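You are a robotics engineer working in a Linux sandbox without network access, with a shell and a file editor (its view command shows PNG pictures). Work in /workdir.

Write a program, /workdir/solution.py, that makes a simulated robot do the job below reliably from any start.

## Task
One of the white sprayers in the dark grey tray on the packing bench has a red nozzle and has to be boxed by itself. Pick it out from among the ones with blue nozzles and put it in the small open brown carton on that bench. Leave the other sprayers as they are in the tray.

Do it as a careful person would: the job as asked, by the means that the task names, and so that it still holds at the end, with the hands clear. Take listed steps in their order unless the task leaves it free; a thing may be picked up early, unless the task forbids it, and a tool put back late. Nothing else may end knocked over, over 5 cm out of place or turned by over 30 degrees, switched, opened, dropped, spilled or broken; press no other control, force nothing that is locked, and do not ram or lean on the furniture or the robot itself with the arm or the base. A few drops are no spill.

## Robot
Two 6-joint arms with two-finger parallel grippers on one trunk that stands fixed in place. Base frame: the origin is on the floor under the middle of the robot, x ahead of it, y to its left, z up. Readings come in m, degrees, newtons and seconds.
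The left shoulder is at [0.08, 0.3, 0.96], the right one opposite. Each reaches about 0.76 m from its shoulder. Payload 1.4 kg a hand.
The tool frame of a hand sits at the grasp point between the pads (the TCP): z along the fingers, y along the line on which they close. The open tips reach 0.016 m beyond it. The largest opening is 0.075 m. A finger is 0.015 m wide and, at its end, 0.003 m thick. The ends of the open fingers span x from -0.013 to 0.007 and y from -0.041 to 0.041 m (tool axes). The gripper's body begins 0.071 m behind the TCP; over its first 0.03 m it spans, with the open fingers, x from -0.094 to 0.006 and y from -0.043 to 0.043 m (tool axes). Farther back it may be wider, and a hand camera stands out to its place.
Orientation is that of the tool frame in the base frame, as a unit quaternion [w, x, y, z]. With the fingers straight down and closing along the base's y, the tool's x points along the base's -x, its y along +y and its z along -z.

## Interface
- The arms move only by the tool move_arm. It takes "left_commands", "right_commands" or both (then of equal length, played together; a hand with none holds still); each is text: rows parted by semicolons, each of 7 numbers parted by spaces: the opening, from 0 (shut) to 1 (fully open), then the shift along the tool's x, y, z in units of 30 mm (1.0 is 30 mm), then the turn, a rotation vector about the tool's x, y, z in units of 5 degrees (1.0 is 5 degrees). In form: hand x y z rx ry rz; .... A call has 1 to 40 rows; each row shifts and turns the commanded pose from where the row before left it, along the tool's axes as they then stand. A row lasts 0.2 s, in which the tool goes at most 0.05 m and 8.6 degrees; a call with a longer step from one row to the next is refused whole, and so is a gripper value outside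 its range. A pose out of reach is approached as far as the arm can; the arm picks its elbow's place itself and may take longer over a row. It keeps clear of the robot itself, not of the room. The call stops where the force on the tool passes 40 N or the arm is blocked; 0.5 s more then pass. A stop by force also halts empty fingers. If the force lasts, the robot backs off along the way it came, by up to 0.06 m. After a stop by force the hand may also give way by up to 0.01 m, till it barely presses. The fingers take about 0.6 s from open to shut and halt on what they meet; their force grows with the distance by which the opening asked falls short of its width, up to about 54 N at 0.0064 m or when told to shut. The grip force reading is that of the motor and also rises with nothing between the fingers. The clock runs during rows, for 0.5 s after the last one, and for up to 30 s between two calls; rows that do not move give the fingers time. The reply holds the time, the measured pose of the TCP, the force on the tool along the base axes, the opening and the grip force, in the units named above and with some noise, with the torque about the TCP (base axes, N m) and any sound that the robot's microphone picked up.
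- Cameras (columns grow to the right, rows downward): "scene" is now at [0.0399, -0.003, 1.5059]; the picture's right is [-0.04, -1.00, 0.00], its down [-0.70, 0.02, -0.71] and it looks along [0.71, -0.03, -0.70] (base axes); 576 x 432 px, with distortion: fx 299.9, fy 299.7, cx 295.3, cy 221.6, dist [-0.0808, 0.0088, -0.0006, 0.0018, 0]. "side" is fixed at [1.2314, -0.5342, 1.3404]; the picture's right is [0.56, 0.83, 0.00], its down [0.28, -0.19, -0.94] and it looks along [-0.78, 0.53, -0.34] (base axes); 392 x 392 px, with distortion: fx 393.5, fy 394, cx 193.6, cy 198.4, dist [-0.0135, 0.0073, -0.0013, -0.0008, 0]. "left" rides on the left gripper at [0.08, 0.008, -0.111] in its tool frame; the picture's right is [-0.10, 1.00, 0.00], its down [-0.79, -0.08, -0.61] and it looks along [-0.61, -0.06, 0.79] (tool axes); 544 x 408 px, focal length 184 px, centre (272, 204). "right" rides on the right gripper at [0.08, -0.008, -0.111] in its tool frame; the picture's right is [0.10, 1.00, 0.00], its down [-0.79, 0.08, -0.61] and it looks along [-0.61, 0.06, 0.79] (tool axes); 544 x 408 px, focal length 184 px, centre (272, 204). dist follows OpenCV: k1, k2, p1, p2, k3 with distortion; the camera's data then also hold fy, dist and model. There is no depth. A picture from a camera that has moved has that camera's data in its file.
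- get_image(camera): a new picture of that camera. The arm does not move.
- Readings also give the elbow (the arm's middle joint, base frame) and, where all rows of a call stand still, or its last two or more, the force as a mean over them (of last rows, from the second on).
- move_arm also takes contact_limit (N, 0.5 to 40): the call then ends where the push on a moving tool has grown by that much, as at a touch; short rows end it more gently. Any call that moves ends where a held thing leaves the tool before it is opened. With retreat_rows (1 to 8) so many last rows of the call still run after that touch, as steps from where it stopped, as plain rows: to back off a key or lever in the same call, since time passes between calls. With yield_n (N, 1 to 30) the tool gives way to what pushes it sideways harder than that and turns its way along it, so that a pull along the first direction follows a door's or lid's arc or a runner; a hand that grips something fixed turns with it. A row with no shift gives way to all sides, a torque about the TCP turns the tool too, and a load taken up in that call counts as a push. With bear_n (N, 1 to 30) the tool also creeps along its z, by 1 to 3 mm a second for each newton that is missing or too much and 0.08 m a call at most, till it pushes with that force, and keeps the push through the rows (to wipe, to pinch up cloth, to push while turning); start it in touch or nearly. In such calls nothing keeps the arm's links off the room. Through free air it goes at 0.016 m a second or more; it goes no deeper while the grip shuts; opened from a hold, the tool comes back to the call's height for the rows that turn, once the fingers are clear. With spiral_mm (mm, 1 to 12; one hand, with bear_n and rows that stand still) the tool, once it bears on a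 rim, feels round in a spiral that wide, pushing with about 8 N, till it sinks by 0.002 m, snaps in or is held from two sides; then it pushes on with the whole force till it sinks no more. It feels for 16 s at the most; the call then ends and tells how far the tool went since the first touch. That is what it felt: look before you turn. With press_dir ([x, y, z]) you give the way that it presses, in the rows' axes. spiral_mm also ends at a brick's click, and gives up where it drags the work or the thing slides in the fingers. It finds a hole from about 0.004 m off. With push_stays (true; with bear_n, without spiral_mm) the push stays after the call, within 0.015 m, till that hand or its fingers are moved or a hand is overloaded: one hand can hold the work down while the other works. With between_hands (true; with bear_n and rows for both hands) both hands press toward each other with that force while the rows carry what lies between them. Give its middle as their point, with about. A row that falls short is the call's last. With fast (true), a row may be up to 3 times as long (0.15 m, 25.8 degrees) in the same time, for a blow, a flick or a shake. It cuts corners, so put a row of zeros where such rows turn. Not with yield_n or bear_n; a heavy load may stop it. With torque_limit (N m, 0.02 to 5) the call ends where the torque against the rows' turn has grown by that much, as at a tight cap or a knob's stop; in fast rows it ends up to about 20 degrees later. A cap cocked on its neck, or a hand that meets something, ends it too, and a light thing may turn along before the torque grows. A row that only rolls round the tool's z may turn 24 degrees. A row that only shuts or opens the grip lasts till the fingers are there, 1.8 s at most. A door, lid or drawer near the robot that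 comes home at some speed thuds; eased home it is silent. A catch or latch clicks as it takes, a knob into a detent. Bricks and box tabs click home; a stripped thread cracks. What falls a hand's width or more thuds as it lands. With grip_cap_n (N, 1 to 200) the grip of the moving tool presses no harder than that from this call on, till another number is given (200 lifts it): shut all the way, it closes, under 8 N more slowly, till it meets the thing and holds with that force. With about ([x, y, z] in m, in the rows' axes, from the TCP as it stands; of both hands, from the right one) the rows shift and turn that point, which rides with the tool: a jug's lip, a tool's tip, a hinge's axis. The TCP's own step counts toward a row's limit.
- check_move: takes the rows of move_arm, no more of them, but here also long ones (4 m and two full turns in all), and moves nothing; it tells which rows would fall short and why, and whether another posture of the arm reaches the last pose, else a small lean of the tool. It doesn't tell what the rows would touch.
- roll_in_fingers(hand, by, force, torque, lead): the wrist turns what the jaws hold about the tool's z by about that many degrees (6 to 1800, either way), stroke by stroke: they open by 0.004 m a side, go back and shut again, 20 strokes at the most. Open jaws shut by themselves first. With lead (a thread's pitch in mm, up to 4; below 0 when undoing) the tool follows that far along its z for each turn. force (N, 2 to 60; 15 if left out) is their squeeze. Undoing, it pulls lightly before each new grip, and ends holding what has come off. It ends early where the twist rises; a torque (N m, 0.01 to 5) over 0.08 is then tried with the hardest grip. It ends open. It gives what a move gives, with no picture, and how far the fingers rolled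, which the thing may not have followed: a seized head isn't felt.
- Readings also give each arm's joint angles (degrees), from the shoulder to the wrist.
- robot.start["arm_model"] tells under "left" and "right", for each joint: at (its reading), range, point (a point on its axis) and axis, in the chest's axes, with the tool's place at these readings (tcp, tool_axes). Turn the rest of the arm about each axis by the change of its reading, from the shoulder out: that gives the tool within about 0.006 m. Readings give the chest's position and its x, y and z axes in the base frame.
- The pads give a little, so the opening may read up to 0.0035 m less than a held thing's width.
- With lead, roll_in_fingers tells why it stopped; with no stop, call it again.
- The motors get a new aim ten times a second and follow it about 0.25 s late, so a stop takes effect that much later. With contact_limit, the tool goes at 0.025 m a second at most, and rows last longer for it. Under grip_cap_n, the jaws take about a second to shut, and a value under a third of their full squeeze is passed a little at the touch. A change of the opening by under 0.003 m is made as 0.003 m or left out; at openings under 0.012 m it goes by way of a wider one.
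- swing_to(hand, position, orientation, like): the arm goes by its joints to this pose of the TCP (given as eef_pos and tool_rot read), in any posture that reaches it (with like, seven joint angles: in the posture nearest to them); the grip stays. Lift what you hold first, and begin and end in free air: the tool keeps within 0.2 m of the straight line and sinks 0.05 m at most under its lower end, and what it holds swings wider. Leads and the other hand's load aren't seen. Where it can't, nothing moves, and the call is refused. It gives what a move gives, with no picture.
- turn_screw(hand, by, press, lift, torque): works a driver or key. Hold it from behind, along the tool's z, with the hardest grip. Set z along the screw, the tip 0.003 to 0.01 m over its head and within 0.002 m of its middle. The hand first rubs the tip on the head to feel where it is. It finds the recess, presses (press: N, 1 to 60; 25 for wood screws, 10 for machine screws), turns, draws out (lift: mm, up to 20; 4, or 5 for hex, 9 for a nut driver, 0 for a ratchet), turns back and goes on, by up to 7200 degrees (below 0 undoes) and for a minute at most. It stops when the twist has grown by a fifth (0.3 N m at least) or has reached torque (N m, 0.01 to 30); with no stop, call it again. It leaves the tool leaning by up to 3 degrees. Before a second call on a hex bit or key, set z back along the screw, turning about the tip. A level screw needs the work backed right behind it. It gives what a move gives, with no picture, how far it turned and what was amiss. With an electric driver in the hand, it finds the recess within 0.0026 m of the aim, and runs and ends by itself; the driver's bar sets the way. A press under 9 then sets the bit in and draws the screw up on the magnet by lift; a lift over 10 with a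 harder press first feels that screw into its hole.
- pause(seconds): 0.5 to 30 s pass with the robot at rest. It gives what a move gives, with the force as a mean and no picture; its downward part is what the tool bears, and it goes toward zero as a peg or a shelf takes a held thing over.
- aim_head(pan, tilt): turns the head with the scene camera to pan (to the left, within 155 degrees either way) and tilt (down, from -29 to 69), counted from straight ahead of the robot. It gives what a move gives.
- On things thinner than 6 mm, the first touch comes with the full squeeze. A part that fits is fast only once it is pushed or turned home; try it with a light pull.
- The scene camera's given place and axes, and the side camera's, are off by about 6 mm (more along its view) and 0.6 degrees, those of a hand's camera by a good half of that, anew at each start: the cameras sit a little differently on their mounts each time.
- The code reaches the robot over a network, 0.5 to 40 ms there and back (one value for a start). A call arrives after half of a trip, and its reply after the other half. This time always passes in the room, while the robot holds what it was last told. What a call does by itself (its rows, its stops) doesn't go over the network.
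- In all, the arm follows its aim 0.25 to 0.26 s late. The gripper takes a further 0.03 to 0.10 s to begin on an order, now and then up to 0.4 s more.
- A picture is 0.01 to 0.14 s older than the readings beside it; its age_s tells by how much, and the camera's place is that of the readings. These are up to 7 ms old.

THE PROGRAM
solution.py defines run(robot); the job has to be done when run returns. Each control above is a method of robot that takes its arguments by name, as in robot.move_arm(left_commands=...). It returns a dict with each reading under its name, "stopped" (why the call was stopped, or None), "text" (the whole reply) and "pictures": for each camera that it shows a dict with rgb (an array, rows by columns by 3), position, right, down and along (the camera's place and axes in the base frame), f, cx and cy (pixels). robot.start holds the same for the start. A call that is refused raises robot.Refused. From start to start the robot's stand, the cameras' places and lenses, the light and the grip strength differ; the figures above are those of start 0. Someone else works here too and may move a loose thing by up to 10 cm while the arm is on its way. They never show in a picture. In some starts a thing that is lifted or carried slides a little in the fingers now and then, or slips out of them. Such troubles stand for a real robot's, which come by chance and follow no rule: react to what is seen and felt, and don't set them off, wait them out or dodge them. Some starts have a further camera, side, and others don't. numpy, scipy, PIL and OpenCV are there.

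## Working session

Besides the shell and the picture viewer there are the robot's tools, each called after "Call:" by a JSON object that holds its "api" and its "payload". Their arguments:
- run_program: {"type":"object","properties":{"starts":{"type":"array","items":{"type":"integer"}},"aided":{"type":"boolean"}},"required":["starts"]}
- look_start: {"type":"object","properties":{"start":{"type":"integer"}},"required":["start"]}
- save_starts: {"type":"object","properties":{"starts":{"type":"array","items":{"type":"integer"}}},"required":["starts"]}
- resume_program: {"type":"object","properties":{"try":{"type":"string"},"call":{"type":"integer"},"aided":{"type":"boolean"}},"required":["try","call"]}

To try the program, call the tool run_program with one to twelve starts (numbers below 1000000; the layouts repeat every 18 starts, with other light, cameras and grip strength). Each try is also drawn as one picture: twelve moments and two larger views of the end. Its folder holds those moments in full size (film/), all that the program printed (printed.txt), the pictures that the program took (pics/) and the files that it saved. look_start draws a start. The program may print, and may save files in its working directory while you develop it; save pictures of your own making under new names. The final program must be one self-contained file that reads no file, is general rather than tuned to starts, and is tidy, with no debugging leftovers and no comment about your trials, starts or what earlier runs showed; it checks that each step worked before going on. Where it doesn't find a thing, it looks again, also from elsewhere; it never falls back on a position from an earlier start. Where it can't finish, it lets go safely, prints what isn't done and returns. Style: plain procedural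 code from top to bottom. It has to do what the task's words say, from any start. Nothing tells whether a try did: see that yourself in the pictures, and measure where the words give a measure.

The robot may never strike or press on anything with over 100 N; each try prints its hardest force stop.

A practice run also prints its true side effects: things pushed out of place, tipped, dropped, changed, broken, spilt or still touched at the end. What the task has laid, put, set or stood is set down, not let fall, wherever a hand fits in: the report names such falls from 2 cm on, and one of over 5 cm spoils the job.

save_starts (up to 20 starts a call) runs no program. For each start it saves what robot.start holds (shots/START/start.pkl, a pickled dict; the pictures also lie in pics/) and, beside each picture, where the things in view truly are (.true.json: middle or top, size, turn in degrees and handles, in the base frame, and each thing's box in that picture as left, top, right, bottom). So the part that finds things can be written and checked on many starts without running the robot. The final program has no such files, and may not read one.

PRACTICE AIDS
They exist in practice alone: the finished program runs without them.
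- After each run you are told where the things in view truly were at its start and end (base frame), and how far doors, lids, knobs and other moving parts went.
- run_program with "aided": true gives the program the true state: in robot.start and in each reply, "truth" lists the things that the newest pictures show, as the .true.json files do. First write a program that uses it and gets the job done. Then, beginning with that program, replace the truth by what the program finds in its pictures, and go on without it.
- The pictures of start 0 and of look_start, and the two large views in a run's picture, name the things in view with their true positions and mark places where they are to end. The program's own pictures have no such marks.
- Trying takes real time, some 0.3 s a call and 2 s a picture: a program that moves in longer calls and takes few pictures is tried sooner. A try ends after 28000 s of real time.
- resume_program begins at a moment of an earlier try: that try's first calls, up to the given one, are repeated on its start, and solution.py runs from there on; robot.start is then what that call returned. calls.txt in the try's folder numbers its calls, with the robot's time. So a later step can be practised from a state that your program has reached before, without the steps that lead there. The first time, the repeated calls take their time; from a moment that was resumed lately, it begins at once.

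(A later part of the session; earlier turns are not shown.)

```bash
cd /workdir; cat dev/src.py
```

```text
"""Take the sprayer with the red nozzle out of the tray and stand it in the small open carton.

The left hand pinches the sprayer by the end of its dip tube, which keeps the hand clear of the
other sprayers and of the carton's rim. A pose is a pair (position, rotation matrix), in metres
and in the base frame. Things are found by fitting their shapes to the pictures.
"""
from contextlib import suppress

import cv2
import numpy as np
from scipy.interpolate import CubicSpline
from scipy.optimize import least_squares
from scipy.spatial.transform import Rotation

UP = np.array([0., 0., 1.])


# ---------------------------------------------------------------- geometry

def unit(v):
    v = np.asarray(v, float)
    return v / np.linalg.norm(v, axis=-1, keepdims=True)


def dot(a, b):
    return (a * b).sum(-1)


def turn(rotvec):
    return Rotation.from_rotvec(rotvec).as_matrix()


def rotvec(R):
    return Rotation.from_matrix(R).as_rotvec()


def frame(z, x):
    """The rotation with this z axis whose x axis is nearest to x."""
    z = unit(z)
    x = unit(x - z * np.dot(x, z))
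    return np.column_stack([x, np.cross(z, x), z])


def put(pose, points):
    """Points of a body at its pose, or at each of a stack of poses."""
    return pose[0][..., None, :] + points @ np.swapaxes(pose[1], -1, -2)


def chain(a, b):
    """The pose b, given in the frame a (or in each of a stack), in the frame that a is given in."""
    return a[0] + a[1] @ b[0], a[1] @ b[1]


def inverse(a):
    return -a[0] @ a[1], a[1].T


def shifted(pose, shift):
    return pose[0] + shift, pose[1]


def curve(points, count):
    along = np.r_[0, np.cumsum(np.linalg.norm(np.diff(points, axis=0), axis=1))]
    return CubicSpline(along, points)(np.linspace(0, along[-1], count))


def climb(score, spread, count=250, rounds=20):
    """Maximise score(samples, share of rounds done) about zero by the cross-entropy method."""
    rng = np.random.default_rng(0)
    mean, cov = np.zeros(len(spread)), np.diag(np.square(spread))
    for i in range(rounds):
        samples = np.vstack([mean, rng.multivariate_normal(mean, cov, count)])
        scores = score(samples, i / rounds)
        top = np.argsort(-scores)[:count // 8]
        steps = samples[top] - mean
        mean, cov = samples[top].mean(0), .35 * cov + .65 * steps.T @ steps / len(top)
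    return scores[top[0]], samples[top[0]]


# ---------------------------------------------------------------- shapes

# The sprayer standing on its head. The origin is the middle of its red parts, x is toward the tube's end.
TUBE = curve([(-2.7, 0, 3.2), (-1.3, 0, 5.4), (.7, 0, 7), (3.6, 0, 8.3), (7.6, 0, 9.6), (11.8, 0, 10.7)], 36) / 100
RED = np.array([(x, .85 * np.cos(a), .85 * np.sin(a) - 1.6) for x in (-.5, .7) for a in np.arange(8) * np.pi / 4]
               + [(x, y, z) for x, _, z in curve([(-1.1, 0, -.5), (-.2, 0, 1.2), (1.2, 0, 2.5)], 7)
                  for y in (-.55, 0, .55)]) / 100
WHITE = np.array([(x, 0, z) for x, z in [(-1.9, -2.2), (-3.4, -2.4), (-4.9, -2.4), (-5.9, -1.4), (-4.4, -1), (-2.9, -1),
                                         (-5.2, 0), (-3.4, .4), (-3, 1.8), (-3.8, 1.8), (-2.2, 1.6)]]) / 100
HEAD = np.array([(x, y, z) for x, z in [(-5.9, -3.2), (-6.8, -1.2), (-5.9, .8), (-.9, -3.2), (.8, -2.7), (1.1, 2.1), (-4.4, 3)]
                 for y in (-1.2, 1.2)]) / 100
SPRAYER = np.vstack([HEAD, TUBE[::5]])
HEEL = np.array([-.059, 0, -.032])
PINCH = np.array([.092, 0, .1001])
PINCH_AXIS = unit([1, 0, .265])
RESTING = [(np.eye(3), .036), (turn([np.pi / 2, 0, 0]), .014), (turn([-np.pi / 2, 0, 0]), .014)]

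# The carton. The origin is on the bench under its middle; its four flaps hang outward.
HALF = np.array([.13, .165])
WALL, FLOOR, RIM = .008, .006, .152
FLAP_OUT, FLAP_DOWN = .047, .116
MOUTH = np.array([(x * HALF[0], y * HALF[1], RIM) for x in np.linspace(-.85, .85, 5) for y in np.linspace(-.85, .85, 6)])


def carton_edges():
    """Points on the edges of the flaps, and the way the edge runs at each."""
    points, ways = [], []
    for k, side in [(0, -1), (0, 1), (1, -1), (1, 1)]:
        out, along = np.eye(3)[k] * side, np.eye(3)[1 - k] * (HALF[1 - k] - .002)
        hinge, hang = out * (HALF[k] + .002) + UP * (RIM - .002), out * FLAP_OUT - UP * FLAP_DOWN
        for t in np.linspace(-.95, .95, 16):
            points += [hinge + along * t, hinge + hang + along * t]
            ways += [along, along]
        for t in np.linspace(.1, .95, 7):
            points += [hinge + hang * t - along, hinge + hang * t + along]
            ways += [hang, hang]
    return np.array(points), unit(ways)


EDGES, EDGE_WAYS = carton_edges()

# The left arm and hand.
MAX_OPENING, RELEASE_OPENING = .075, .03
CAMERA = np.array([.08, .008, -.111])
SHOULDER = np.array([.06, .3, .96])
UPPER_ARM, FOREARM = .264, .252


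def hand_points(opening):
    """Points on the fingers, the gripper's body, the wrist and the camera, in the tool frame."""
    fingers = [(x, side * (opening / 2 + thick), z) for side in (-1, 1)
               for z, back, thick in [(.016, -.013, .003), (-.005, -.02, .008), (-.025, -.035, .013),
                                      (-.045, -.06, .018), (-.061, -.094, .021)] for x in np.linspace(back, .007, 4)]
    body = [(x, y, z) for x in np.linspace(-.094, .006, 6) for y in np.linspace(-.043, .043, 5) for z in (-.071, -.101)]
    wrist = [(-.044 + .033 * np.cos(a), .033 * np.sin(a), z)
             for a in np.arange(8) * np.pi / 4 for z in np.linspace(-.12, -.24, 5)]
    camera = [(.087 + x, .008 + y, -.12 + z) for x in (-.014, .014) for y in (-.014, .014) for z in (-.014, .014)]
    return np.array(fingers + body + wrist + camera + [(x, .008, -.125) for x in (.02, .04, .06)])


HAND = hand_points(RELEASE_OPENING)


def reach_margin(tool):
    """How far tool poses lie within the arm's stretch and the wrist's bend and roll (4 mm to a degree)."""
    x, _, z = np.moveaxis(tool[1], -1, 0)
    wrist = tool[0] - .0436 * x - .1666 * z
    out = unit((wrist - SHOULDER) * [1, 1, 0])
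    side = np.cross(UP, out)
    link = unit(z - side * dot(z, side)[..., None])
    span = wrist - .0738 * link - SHOULDER - .02 * out
    stretch = np.linalg.norm(span, axis=-1)
    forearm = np.arccos(np.clip((stretch ** 2 + FOREARM ** 2 - UPPER_ARM ** 2) / (2 * stretch * FOREARM), -1, 1)) + .24
    bend = np.degrees(np.arctan2(dot(np.cross(span, link), side), dot(span, link)) - forearm)
    level = np.cross(side, link)
    roll = np.degrees(np.arctan2(dot(x, np.cross(z, level)), dot(x, level)))
    return np.min([UPPER_ARM + FOREARM - stretch, stretch - .15, (87 - abs(bend)) * .004, (117 - abs(roll)) * .004], axis=0)


def from_walls(carton, points):
    """How far points lie outside the carton's walls, and how far above its rim."""
    x, y, z = np.moveaxis((points - carton[0]) @ carton[1], -1, 0)
    return np.maximum(np.abs(x) - HALF[0], np.abs(y) - HALF[1]), z - RIM


def room_inside(carton, points):
    """The least clearance of points that have to be within the carton or above it."""
    out, above = from_walls(carton, points)
    within, above = -out - WALL, above + .5 * np.maximum(out, 0)
    return (np.hypot(np.maximum(within, 0), np.maximum(above, 0)) + np.minimum(np.maximum(within, above), 0)).min(-1)


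def room_outside(carton, points):
    """The least clearance of points that have to be outside the carton and its flaps."""
    out, above = from_walls(carton, points)
    return np.maximum(out - np.clip(-.42 * above, 0, FLAP_OUT), above).min()


def is_inside(carton, point):
    out, above = from_walls(carton, point)
    return out < -WALL and above < 0


# ---------------------------------------------------------------- pictures

def pixels(view, points):
    d = (points - view['eye']) @ view['axes']
    depth = np.maximum(d[..., 2], .01)
    x, y = d[..., 0] / depth, d[..., 1] / depth
    k1, k2, p1, p2, k3 = view['dist']
    r = np.minimum(x * x + y * y, 3)
    s = 1 + r * (k1 + r * (k2 + r * k3))
    bent = np.stack([x * s + 2 * p1 * x * y + p2 * (r + 2 * x * x), y * s + p1 * (r + 2 * y * y) + 2 * p2 * x * y], -1)
    return bent * np.diag(view['K'])[:2] + view['K'][:2, 2]


def rays(view, uv):
    xy = cv2.undistortPoints(np.asarray(uv, float).reshape(-1, 1, 2), view['K'], view['dist'])[:, 0]
    return unit(np.c_[xy, np.ones(len(xy))] @ view['axes'].T)


def at_height(view, uv, z):
    ray = rays(view, uv)[0]
    return view['eye'] + ray * (z - view['eye'][2]) / min(ray[2], -1e-3)


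def lookup(image, uv, layer=0):
    """Interpolated values of an image (or of one of a stack), and whether each place is in it."""
    h, w = image.shape[-2:]
    x, y = np.clip(uv[..., 0], 0, w - 1.001), np.clip(uv[..., 1], 0, h - 1.001)
    fx, fy, flat = x % 1, y % 1, image.ravel()
    n = (layer * h + y.astype(int)) * w + x.astype(int)
    values = (flat[n] * (1 - fx) + flat[n + 1] * fx) * (1 - fy) + (flat[n + w] * (1 - fx) + flat[n + w + 1] * fx) * fy
    return values, (x == uv[..., 0]) & (y == uv[..., 1])


def make_view(picture):
    """A picture's camera, and maps of how red, brown and colourless its pixels are."""
    rgb = picture['rgb'].astype(np.float32)
    bright = rgb.mean(2)
    plain = (np.ptp(rgb, axis=2) < .3 * bright) & (bright > 50) & (bright < 235)
    gain = bright[plain].mean() / rgb[plain].mean(0) if plain.sum() > 1000 else np.ones(3, np.float32)
    r, g, b = cv2.split(cv2.GaussianBlur(np.minimum(rgb * gain, 255 * gain.min()), (0, 0), .6))
    grey, strongest = np.minimum(np.minimum(r, g), b), np.maximum(r, b)
    return dict(
        rgb=picture['rgb'], eye=np.array(picture['position'], float), grey=grey,
        axes=frame(picture['along'], np.array(picture['right'], float)),
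        K=np.array([[picture['f'], 0, picture['cx'] - .5], [0, picture.get('fy', picture['f']), picture['cy'] - .5], [0, 0, 1]]),
        dist=np.array(picture.get('dist', np.zeros(5)), float),
        red=np.clip(((r - np.maximum(g, b) - 1.5 * np.maximum(g - b, 0)) / (r + 25) - .12) / .25, 0, 1),
        brown=np.clip(((np.minimum(r, g) - b) / (g + 60) - .05) / .17, 0, 1) * (r > .97 * g) * (g - b > .3 * (r - b)),
        plain=np.clip((.45 - (strongest - grey) / (strongest + 20)) / .2, 0, 1))


def square_up(view, room, tilts, yaws, skip=lambda uv: False):
    """The small turn of a camera that lines the picture's straight edges up with the room's axes.

    tilts and yaws are the angles to try, in degrees. Returns None if the edges do not tell."""
    lines = cv2.createLineSegmentDetector().detect(cv2.cvtColor(view['rgb'], cv2.COLOR_RGB2GRAY))[0]
    if lines is None:
        return None
    ends = lines.reshape(-1, 2, 2).astype(float)
    length = np.linalg.norm(ends[:, 0] - ends[:, 1], axis=1)
    keep = (length > 14) & np.logical_not(skip(ends.mean(1)))
    if keep.sum() < 20:
        return None
    normals, weight = unit(np.cross(rays(view, ends[keep, 0]), rays(view, ends[keep, 1]))), np.minimum(length[keep], 80)

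    def misfit(x):
        return np.abs(normals @ np.swapaxes(turn(x), -1, -2) @ room).min(-1)

    grid = np.radians(np.stack(np.meshgrid(tilts, tilts, yaws), -1).reshape(-1, 3))
    doubt = np.radians([max(tilts), max(tilts), max(yaws)]) / 2
    x = grid[np.argmax(np.exp(-(misfit(grid) / .018) ** 2) @ weight / weight.sum() - .01 * ((grid / doubt) ** 2).sum(1))]
    for slack in (.015, .008, .008):
        trust = np.sqrt(weight / 30) / (1 + (misfit(x) / slack) ** 2) / .01
        x = least_squares(lambda y: np.r_[trust * misfit(y), y / doubt], x).x
    LOG('  square', np.degrees(x).round(1), '%.2f' % (np.exp(-(misfit(x) / .012) ** 2) @ weight / weight.sum()), len(weight))  #D
    return x if np.exp(-(misfit(x) / .012) ** 2) @ weight > .28 * weight.sum() else None


def head_view(job):
    """A picture from the head, set level. It also tells which way the room's edges run."""
    view = make_view(job['robot'].get_image(camera='scene')['pictures']['scene'])
    x = square_up(view, np.eye(3), np.linspace(-1.5, 1.5, 5), np.arange(-45, 46))
    if x is not None:
        job['room'] = turn(-x[2] * UP)
        view['axes'] = job['room'] @ turn(x) @ view['axes']
    return view


def hand_view(job):
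    """A picture from the hand, set level. It also tells how far the hand's reading is turned from the truth."""
    view = make_view(job['robot'].get_image(camera='left')['pictures']['left'])
    angles = np.arange(-9, 10)
    x = square_up(view, job['room'], angles, angles, lambda uv: (uv[:, 1] > 175) & (np.abs(uv[:, 0] - 283) < 145))
    if x is not None:
        job['sag'] = turn(x)
    view['axes'] = job['sag'] @ view['axes']
    return view


# ---------------------------------------------------------------- finding the carton

def carton_likeness(view, places, blur):
    """For rows of x, y, z and yaw: how well the carton's outline follows the brown in the picture."""
    poses = places[:, :3], turn(places[:, 3:] * UP)
    edge, mouth = pixels(view, put(poses, EDGES)), pixels(view, put(poses, MOUTH))
    across = unit((pixels(view, put(poses, EDGES + .002 * EDGE_WAYS)) - edge + 1e-9)[..., ::-1] * [1, -1])
    across *= blur * np.sign(((edge - mouth.mean(1)[:, None]) * across).sum(2))[..., None]
    brown = cv2.GaussianBlur(view['brown'], (0, 0), .6 * blur)
    (inner, inner_seen), (outer, outer_seen) = lookup(brown, edge - across), lookup(brown, edge + across)
    return ((inner - outer) * inner_seen * outer_seen).mean(1) + .3 * lookup(brown, mouth)[0].mean(1)


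def fit_carton(view, place, spread):
    score, step = climb(lambda x, done: carton_likeness(view, place + x, 6 if done < .25 else 3 if done < .5 else 1.5), spread)
    place = place + step
    LOG('  carton %.2f' % score, mm(place[:3]), np.degrees(place[3]).round(1))  #D
    return (place[:3], turn(place[3] * UP)) if score > .38 else None


def spot_carton(job, view):
    """The carton's pose, searched for all over the space before the robot; on the bench, once its height is known."""
    known = job['bench'] is not None
    places = np.array([(x, y, z, rotvec(job['room'])[2]) for x in np.arange(.4, .9, .025) for y in np.arange(-.5, .5, .025)
                       for z in ([job['bench']] if known else np.arange(.75, 1, .05))])
    return fit_carton(view, places[np.argmax(carton_likeness(view, places, 8))], [.02, .02, 0 if known else .03, .1])


# ---------------------------------------------------------------- finding the sprayer

def red_spots(view):
    """The pixels of each patch of red."""
    red = (view['red'] > .5).astype(np.uint8)
    count, labels = cv2.connectedComponents(cv2.dilate(red, np.ones((5, 5), np.uint8)))
    spots = [np.argwhere((labels == k) & (red > 0))[:, ::-1].astype(float) for k in range(1, count)]
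    return [spot for spot in spots if len(spot) >= 10]


def pixels_per_metre(view, point):
    offset = point - view['eye']
    return view['K'][0, 0] / np.linalg.norm(offset) / max(unit(offset) @ view['axes'][:, 2], .1) ** .5


def could_be_nozzle(view, spot, point):
    return 1.5e-4 < len(spot) / pixels_per_metre(view, point) ** 2 < 25e-4
< truncated lines 328-475 >
...send(job, rows):
        return False
    arrived = np.linalg.norm(read_tool(job['reply'])[0] - job['aim'][0]) < .028
    if not arrived:
        anchor(job)
    return arrived


def move(job, *tools, step=.03):
    """Move the tool through true poses. False if the arm was stopped or has not got there."""
    return play(job, [about_camera(tool, job['sag'].T) for tool in tools], step)


def settle(job, tool):
    """Take up what the soft joints leave between the tool and a true pose."""
    for _ in range(3):
        short = tool[0] - true_tool(job)[0]
        if np.linalg.norm(short) < .003:
            break
        if not play(job, [shifted(job['aim'], .8 * short)], .01):
            return False
    return True


def touch_down(job):
    """Lower the tool in short steps till it no longer follows, then ease the push. False if it meets nothing."""
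    heights = [true_tool(job)[0][2]]
    for _ in range(10):
        free = play(job, [shifted(job['aim'], -.005 * UP)], .01)
        heights.append(true_tool(job)[0][2])
        if not free or len(heights) > 2 and heights[-3] - heights[-1] < .004:
            move(job, true_tool(job))
            return True
    return False


def set_fingers(job, opening, steps=1):
    """Take the fingers to an opening in even steps, with the arm at rest."""
    job['opening'] = opening
    for _ in range(3):
        openings = [*np.linspace(job['reply']['left_gripper_width'], opening, steps + 1)[1:], opening, opening]
        if send(job, [[np.clip(value / MAX_OPENING, 0, 1), 0, 0, 0, 0, 0, 0] for value in openings], grip_cap_n=25):
            break


def is_holding(job):
    return job['opening'] == 0 and .001 < job['reply']['left_gripper_width'] < .007


def pointing(tilt, heading, roll):
    """The tool tilted up from straight down toward a heading, and rolled; in degrees."""
    return Rotation.from_euler('ZYZ', np.stack([heading, 180 - tilt, roll], -1), degrees=True).as_matrix()


REST = np.array([.3, .4, 1.14]), pointing(50, 15, 0)
HEADROOM = RIM + .04
LOOKOUTS = [(.6, .3), (.5, .1), (.7, .15), (.5, .5), (.45, -.1)]


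def rise(job, points):
    """The tool's pose straight above where it is, with these points of it clear of all on the bench."""
    tool = true_tool(job)
    return shifted(tool, max(job['bench'] + HEADROOM - put(tool, points)[:, 2].min(), 0) * UP)


def withdraw(job):
    """Back the empty hand off, lift it above all that stands on the bench and bring it beside the trunk."""
    tool, high = true_tool(job), rise(job, HAND)
    back = -.05 * tool[1][:, 2] * (high[0][2] > tool[0][2])
    return move(job, shifted(tool, back), shifted(high, back * [1, 1, 0]), REST) or move(job, rise(job, HAND), REST)


def gaze(target, elevation, bench):
    """A tool pose above all on the bench whose camera sees a target clear of the fingers, or None."""
    way = unit((target - SHOULDER) * [1, 1, 0])
    sight = np.cos(np.radians(elevation)) * way - np.sin(np.radians(elevation)) * UP
    distance, tilt, swing, roll = np.reshape(np.meshgrid([.31, .35, .39], range(20, 91, 10), [-20, 0, 20], [0, 30, 60, 90]), (4, -1))
    R = pointing(tilt, np.degrees(np.arctan2(way[1], way[0])) + swing, roll)
    tools = target - distance[:, None] * sight - R @ CAMERA, R
    fit = (reach_margin(tools) > .01) & (put(tools, HAND)[..., 2].min(1) > bench + HEADROOM)
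    x, y, z = (sight @ R).T
    best = np.argmin(np.where(fit, 4 * (np.arctan2(x, z) + .13) ** 2 + y ** 2 + .05 * R[:, 2, 0] + distance, np.inf))
    return (tools[0][best], R[best]) if fit[best] else None


# ---------------------------------------------------------------- planning

def pinch(roll, lean):
    """The tool's pose on the tube in the sprayer's frame, with the camera on the side of the head.

    The fingers come in rolled about the tube from straight above it, and lean toward the head; in degrees."""
    R = frame(np.cross([0, 1, 0], PINCH_AXIS), -PINCH_AXIS)
    R = turn(-np.radians(roll) * PINCH_AXIS) @ R @ turn([0, np.radians(lean), 0])
    return PINCH + .002 * R[:, 2], R


def approach(sprayer, grip):
    """Tool poses that close in on the tube, each with the whole sprayer in view, and the pose of the pinch."""
    tool = chain(sprayer, grip)
    stations = [(.09, .08, .11), (.06, .03, .04), (.04, 0, 0), (0, 0, 0)]
    return [shifted(tool, -back * tool[1][:, 2] - aside * sprayer[1][:, 0] + up * UP) for back, aside, up in stations]


def worry(margins, wanted):
    """A cost that grows steeply as margins fall below what is wanted; summed over the first axis."""
    return (np.logaddexp(0, (wanted - np.asarray(margins)) / .004) ** 2).sum(0)


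def plan_set_down(carton, grip):
    """The least margin and the sprayer's poses on a way from above the carton down to its floor.

    The sprayer ends on its heel, not rolled, and with its tube lifted as little as the hand needs.
    A way is given by x, y, yaw and pitch at the floor and by how those, and the roll, differ above the rim."""
    def way(x):
        poses = []
        for t in np.linspace(1, 0, 6):
            east, north, yaw, pitch = (x[..., :4] + x[..., 4:8] * t).T
            R = Rotation.from_euler('ZXY', np.stack([yaw, x[..., 8] * t, -pitch], -1)).as_matrix()
            height = FLOOR + (RIM + .03) * t - (R[..., 2, :] @ HEAD.T).min(-1)
            poses.append((carton[0] + np.stack([east, north, height], -1) @ carton[1].T, carton[1] @ R))
        return poses

    def margins(x):
        poses = way(x)
        found = [-WALL - from_walls(carton, put(at_rest(poses[-1]), SPRAYER))[0].max(-1)]
        for pose in poses:
            tool = chain(pose, grip)
            found += [room_inside(carton, put(pose, SPRAYER)), room_inside(carton, put(tool, HAND)), reach_margin(tool)]
        return found

    def cost(x):
        return worry(margins(x), .018) + (4 * (x[:, 3] - .05)) ** 2 + ((x[:, 4:] * [4, 4, 1, 1, 1]) ** 2).sum(1)

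    seeds = np.array([(east, north, yaw, pitch, 0, 0, 0, 0, 0) for east in (-.06, -.02) for north in (-.04, .01, .06)
                      for yaw in np.radians(np.arange(-180, 180, 15)) for pitch in (.3, .6)])
    seed = seeds[np.argmin(cost(seeds))]
    x = seed + climb(lambda x, _: -cost(seed + x), [.03, .03, .2, .15, .02, .02, .1, .1, .1], rounds=25)[1]
    LOG('  plan', mm(x[:2]), np.degrees(x[2:4]).round(), mm(x[4:6]), np.degrees(x[6:]).round(), mm(margins(x)[0]), mm(np.reshape(margins(x)[1:], (-1, 3)).min(0)))  #D
    return min(margins(x)), way(x)


def at_rest(sprayer):
    """Where a sprayer that stands on its heel comes to rest when its tube is let down."""
    R = turn(np.arctan2(sprayer[1][..., 1:2, 0], sprayer[1][..., 0:1, 0]) * UP)
    return sprayer[0] + (sprayer[1] - R) @ HEEL, R


def plan_let_down(carton, sprayer, tool):
    """The tool pose to which the open hand slides off the tube's end, with the lower finger as low as it can be."""
    rest = at_rest(sprayer)
    beyond = rest[0] + rest[1] @ (TUBE[-1] + [.018, 0, 0])
    lower_pad = np.array([0, -np.sign(tool[1][2, 1]) * RELEASE_OPENING / 2, 0])

    def end(x):
        R = turn(x[..., 1:]) @ tool[1]
        return beyond + x[..., :1] * UP - R @ lower_pad, R

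    def score(x, _):
        margins = room_inside(carton, put(end(x), HAND)), reach_margin(end(x))
        return -worry(margins, .022) - ((x * [60, 3, 3, 3]) ** 2).sum(1)

    x = climb(score, [.03, .15, .15, .15])[1]
    LOG('  let down', mm(x[0]), np.degrees(x[1:]).round(), mm([room_inside(carton, put(end(x), HAND)), reach_margin(end(x))]))  #D
    return end(x)


def choose_grip(carton, sprayer):
    """The first pinch with which the arm can both take the sprayer and set it down, or None."""
    for lean in (30, 15, 45, 0):
        for roll in (70, 90, 50, 110, -70, -90, -50, -110):
            grip = pinch(roll, lean)
            tools = approach(sprayer, grip)
            points = np.vstack([put(tool, HAND) for tool in tools])
            if (min(map(reach_margin, tools)) > .005 and room_outside(carton, points) > .015
                    and points[:, 2].min() > carton[0][2] and plan_set_down(carton, grip)[0] > .008):
                LOG('  grip', roll, lean)  #D
                return grip
    return None


# ---------------------------------------------------------------- the steps

def find_carton(job):
    """The carton's pose and the head's view that showed it; the head turns on until it is seen."""
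    for pan, tilt in [(0, 45), (-25, 45), (25, 45), (0, 60)]:
        job['robot'].aim_head(pan=pan, tilt=tilt)
        view = head_view(job)
        carton = spot_carton(job, view)
        if carton:
            job['bench'] = carton[0][2]
            return carton, view
    return None, None


def find_sprayer(job, carton, view):
    """The red sprayer's pose as the hand's camera sees it, or None.

    The hand looks where the head's view shows it, then where it was let go, then all over the bench."""
    bench = job['bench']
    score, rough = spot_sprayer(view, bench)
    places = ([rough[0]] if score > 1.2 else []) + job['let go at'][-1:] + [carton[0]]
    for place in places + [np.array([x, y, bench]) for x, y in LOOKOUTS]:
        tool = gaze(place + .04 * UP, 55 if is_inside(carton, place) else 42, bench)
        if tool and move(job, tool):
            score, sprayer = spot_sprayer(hand_view(job), bench)
            if score > 1.4:
                return sprayer
    return None


def take(job, carton, sprayer):
    """Close in on the tube, looking at each station, and pinch it. Returns the sprayer's pose, or None."""
    grip = choose_grip(carton, sprayer)
    if grip is None:
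        return None
    set_fingers(job, .045)
    views = []
    for station, within in [(0, .04), (1, .02), (2, .015), (3, .012), (3, .012), (3, .012)]:
        tool = approach(sprayer, grip)[station]
        if not move(job, tool, step=.03 if station < 3 else .012) or station == 3 and not settle(job, tool):
            return None
        view = focus_near(hand_view(job), sprayer[0], within)
        if view is None:
            return None
        views = views[-3:] + [view]
        score, sprayer = fit_resting(views, sprayer)
        miss = (chain(sprayer, grip)[0] - true_tool(job)[0]) @ tool[1]
        LOG('  station', station, '%.2f' % score, mm(sprayer[0]), ypr(sprayer[1]), 'miss', mm(miss))  #D
        if score < 1.4:
            return None
        if station == 3 and np.abs(miss).max() < .005:
            break
    set_fingers(job, 0)
    return sprayer if is_holding(job) else None


def look_at_grip(job, grip):
    """The tool's pose in the frame of the held sprayer as the hand's camera now sees it, or None."""
    view = hand_view(job)
    tool = true_tool(job)
    guess = chain(tool, inverse(grip))
    view = focus_near(view, guess[0], .06)
    if view is None or not is_holding(job):
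        return None
    lever = guess[1] @ PINCH
    slack = (guess[0] + lever - tool[0]) @ tool[1] * [0, 1, 0]

    def penalty(x):
        slide = (x[:, :3] + turn(x[:, 3:]) @ lever - lever) @ tool[1] + slack
        return ((slide / [.025, .01, .015]) ** 2).sum(1) + ((x[:, 3:] @ tool[1] / [1.5, .8, .8]) ** 2).sum(1)

    score, sprayer = fit_sprayer([view], guess, [.008] * 3 + [.08] * 3, penalty, count=300, rounds=24)
    LOG('  in hand %.2f' % score, mm(sprayer[0]), ypr(sprayer[1]), 'pinch', mm((put(sprayer, PINCH[None])[0] - tool[0]) @ tool[1]), 'turned', deg(guess[1].T @ sprayer[1]))  #D
    return chain(inverse(sprayer), tool) if score > 1.2 else None


def set_down(job, carton, way, grip):
    """Lower the sprayer along a way till it bears on the floor, open slowly and slide the fingers off its tube."""
    tools = [chain(pose, grip) for pose in way]
    if not (move(job, *tools[:-2], step=.02) and is_holding(job)
            and move(job, tools[-2], shifted(tools[-1], .025 * UP), shifted(tools[-1], .015 * UP), step=.012)
            and touch_down(job)):
        return False
    early = true_tool(job)[0][2] - tools[-1][0][2]
    LOG('  touched early by', mm(early))  #D
    job['let go at'].append(way[-1][0])
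    set_fingers(job, RELEASE_OPENING, steps=4)
    move(job, plan_let_down(shifted(carton, early * UP), shifted(way[-1], early * UP), tools[-1]), step=.008)
    return True


def carry(job, carton, sprayer, offset):
    """Lift the pinched sprayer and stand it in the carton; if that can't be done, set it back where it was.

    offset leads from where the head sees a thing to where the hand finds it."""
    grip = chain(inverse(sprayer), true_tool(job))
    if move(job, shifted(true_tool(job), .06 * UP), step=.015):
        grip = look_at_grip(job, grip) or grip
    for _ in range(4):
        if not is_holding(job):
            return
        way = plan_set_down(shifted(carton, offset), grip)[1]
        if not move(job, rise(job, put(inverse(grip), HEAD)), chain(way[0], grip)):
            continue
        grip = look_at_grip(job, grip) or grip
        seen = spot_carton(job, head_view(job))
        if seen and np.linalg.norm(put(seen, MOUTH) - put(carton, MOUTH), axis=1).max() > .02:
            LOG('  CARTON MOVED')  #D
            carton = seen
            continue
        margin, way = plan_set_down(shifted(carton, offset), grip)
        if margin > .005 and is_holding(job) and set_down(job, shifted(carton, offset), way, grip):
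            return
    if is_holding(job):
        tool = chain(sprayer, grip)
        move(job, rise(job, put(inverse(grip), HEAD)), shifted(tool, HEADROOM * UP))
        move(job, shifted(tool, .015 * UP), step=.015)
        touch_down(job)


def box_sprayer(job):
    """Look, and box the sprayer, till it is seen in the carton. Returns what is left undone, or None."""
    for tries_left in range(6, -1, -1):
        carton, view = find_carton(job)
        if carton is None:
            return 'the carton was not found'
        sprayer = find_sprayer(job, carton, view)
        if sprayer is None or is_inside(carton, sprayer[0]) or not tries_left:
            break
        sprayer = take(job, carton, sprayer)
        if sprayer is not None:
            rough = focus_near(view, sprayer[0], .03)
            offset = sprayer[0] - at_height(view, rough['spot'].mean(0), job['bench'] + .036) if rough else 0
            LOG('  offset', mm(offset))  #D
            carry(job, carton, sprayer, offset)
        if job['opening'] == 0:
            set_fingers(job, .045, steps=4)
        withdraw(job)
    withdraw(job)
    if sprayer is None:
        return 'the red sprayer was not found'
    return None if is_inside(carton, sprayer[0]) else 'the red sprayer could not be brought into the carton'


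def run(robot):
    job = {'robot': robot, 'reply': robot.start, 'aim': read_tool(robot.start), 'opening': MAX_OPENING,
           'sag': np.eye(3), 'room': np.eye(3), 'bench': None, 'let go at': []}
    move(job, shifted(job['aim'], [-.01, 0, .08]), REST)
    undone = box_sprayer(job)
    print(f'Not done: {undone}.' if undone else 'The red sprayer is in the carton.')
```

```bash
cd /workdir; cat dev/mount.py; cat dev/ed.py; cat dev/build.py; cat dev/devhook.py; cat dev/sm.py; ls; ls tries 2>/dev/null
```

```text
import sys,pickle,glob,re,os
sys.path.insert(0,'/workdir')
from solution import *
import solution as S
from scipy.optimize import minimize
D=[]
for d in sorted(glob.glob('/workdir/runs/008*')+glob.glob('/workdir/runs/01[23]*')):
    L=pickle.load(open(d+'/log.pkl','rb')); w=float(re.search(r' w (0\.00\d*) (\S+)',open(d+'/log.txt').read()).group(1))
    V=[]
    for i,j in ((0,0),(5,4)):
        v=make_view(L[i][2]['pictures']['left']); t=read_tool(L[j][2])
        v['eye']=(v['eye']-t[0])@t[1]; v['axes']=t[1].T@v['axes']; v['op']=L[j][2]['left_gripper_width']
        v['L']={b:cv2.GaussianBlur(np.log(v['rgb'].max(2).astype(np.float32)+20),(0,0),.5*b) for b in (4,2,1.2)}
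        V.append(v)
    D.append(dict(name=d.split('start')[-1],w=w,V=V))
def back(v,eye,zuv,k,val):
    uv=np.array(zuv)/3.6+[160,150]-.36; r=rays(v,uv); return eye+r*((val-eye[k])/r[:,k])[:,None]
ref=[e for e in D if e['name']=='999001'][0]['V'][0]
def model(shift):
    eye=ref['eye']+shift
    o=back(ref,eye,[(583,108),(620,155),(680,215),(790,295)],0,.006); o[:,1]-=.0375
    i=back(ref,eye,[(568,118),(573,235),(600,395)],1,.0375); i[:,1]=0
    return np.vstack([o[::-1],i])
def pts(F,op):
    P=np.concatenate([np.linspace(a,b,8,endpoint=False) for a,b in zip(F[:-1],F[1:])]); W=np.repeat(unit(np.diff(F,axis=0)),8,0)
    P=P+[0,op/2,0]
    return np.vstack([P,P*[1,-1,1]]),np.vstack([W,-W*[1,-1,1]])
def score(V,F,x,b):
    s=0
    for v in V:
        P,W=pts(F,v['op']); P=P-x[:,None]; uv=pixels(v,P); a=b*unit((pixels(v,P+.001*W)-uv)[...,::-1]*[-1,1])
        s=s+np.tanh((lookup(v['L'][b],uv+a)[0]-lookup(v['L'][b],uv-a)[0])/.4).mean(1)
    return s/len(V)
def fit(V,F): return climb(lambda x,d:score(V,F,x,4 if d<.25 else 2 if d<.5 else 1.2),[.007]*3)
if __name__=='__main__':
    shift=-.008*ref['axes'][:,2]
    for it in range(2):
        F=model(shift); X=np.array([fit(e['V'],F)[1] for e in D]); print(mm(shift),mm(X.mean(0)),mm(X.std(0))); shift=shift-X.mean(0)
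    F=model(shift); print((F*1000).round(1))
    for it in range(2):
        X=np.array([fit(e['V'],F)[1] for e in D]); X-=X.mean(0)
        free=[(0,1),(1,1),(2,1),(3,1),(3,2),(4,0),(4,2),(5,0),(6,0)]
        def mk(p):
            G=F.copy()
            for (i,k),q in zip(free,p): G[i,k]+=q/1000
            return G
        r=minimize(lambda p:-np.mean([score(e['V'],mk(p),x[None],1.2)[0] for e,x in zip(D,X)])+.001*(p**2).sum(),np.zeros(len(free)),method='Powell',options=dict(maxiter=2,xtol=.05))
        F=mk(r.x); print(r.fun,(F*1000).round(1).tolist())
    np.save('/workdir/dev/F.npy',F)
    A=ref['axes']
    for e in sorted(D,key=lambda e:e['w']):
        f=[fit(V,F) for V in (e['V'],e['V'][:1],e['V'][1:])]
        print(e['name'].rjust(7),e['w'],*['%.2f %s'%(s,((x+e['V'][0]['eye']-CAMERA)@A*1000).round(1)) for s,x in f])
import re
def load(): return open('/workdir/dev/src.py').read()
def save(s): open('/workdir/dev/src.py','w').write(s)
def swap(name,new):
    s=load(); m=re.search(r'^def '+name+r'\(.*?(?=^\S)',s+'\n#END',re.S|re.M); assert m,name
    save((s[:m.start()]+(new.strip('\n')+'\n\n\n' if new else '')+s[m.end():]).rstrip('\n')+'\n')
def rep(a,b):
    s=load(); assert s.count(a)==1,(s.count(a),a); save(s.replace(a,b))
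import sys,re,os
here=os.path.dirname(os.path.abspath(__file__))
s=open(here+'/src.py').read()
if sys.argv[1]=='final':
    s=''.join(l for l in s.splitlines(True) if not l.rstrip().endswith('#D'))
else:
    s+='\n'+open(here+'/devhook.py').read()
    for f in sys.argv[2:]: s+='\n'+open(here+'/'+f).read()
open(here+'/../solution.py','w').write(s)
compile(s,'solution.py','exec'); print(len(s.splitlines()),'lines')
import pickle, time
np.set_printoptions(precision=4, suppress=True, linewidth=200)
def LOG(*a): print(*a, file=open('log.txt', 'a'))
def mm(v): return (np.asarray(v) * 1000).round().astype(int).tolist()
def deg(R): return np.degrees(Rotation.from_matrix(R).as_rotvec()).round(1).tolist()
def ypr(R): return np.degrees(Rotation.from_matrix(R).as_euler('ZYX')).round(1).tolist()
class Tap:
    def __init__(s, r): s.r = r; s.log = [('start', {}, r.start)]; s.start = r.start; s.Refused = r.Refused
    def __getattr__(s, k):
        def call(**kw):
            rep = getattr(s.r, k)(**kw); s.log.append((k, kw, rep))
            for t in rep.get('truth', []):
                if t['name'].startswith('red tip'): LOG('   TRUE', t['centre'], t['yaw'] + 180, t['tilt'])
            if k == 'get_image': LOG('  #%d' % (len(s.log) - 1), kw['camera'])
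            return rep
        return call
_run = run
def run(robot):
    tap = Tap(robot); t = time.process_time()
    try: _run(tap)
    finally:
        pickle.dump(tap.log, open('log.pkl', 'wb')); LOG('cpu', time.process_time() - t)
import sys,glob,re
for d in sorted(glob.glob('/workdir/runs/%s_start*'%sys.argv[1]),key=lambda d:int(d.split('start')[-1])):
    L=open(d+'/log.txt').read().splitlines()
    st=[l.split() for l in L if l.startswith('  station')]
    g=lambda k:[l.strip() for l in L if k in l]
    print(d.split('/')[-1],'st',' '.join(s[1]+':'+s[2] for s in st),'| miss',g('miss')[-1].split('miss')[1] if st else '','| hand',[(l.split()[2],l.split('pinch')[1]) for l in g('in hand')],'| off',[l[7:] for l in g('offset')])
    print('    carton',[l[7:] for l in g('  carton ')],'early',[l.split()[-1] for l in g('early')],[l[9:] for l in g('let down')],'| final',g('search')[-1][9:16] if g('search') else '',[l[l.index('STOP'):][:90] for l in g('STOP')],g('MOVED'),g('anchor'),g('REFUSED'),open(d+'/printed.txt').read().strip()[-40:])
dev
pics
runs
shots
solution.py
start0
v
```

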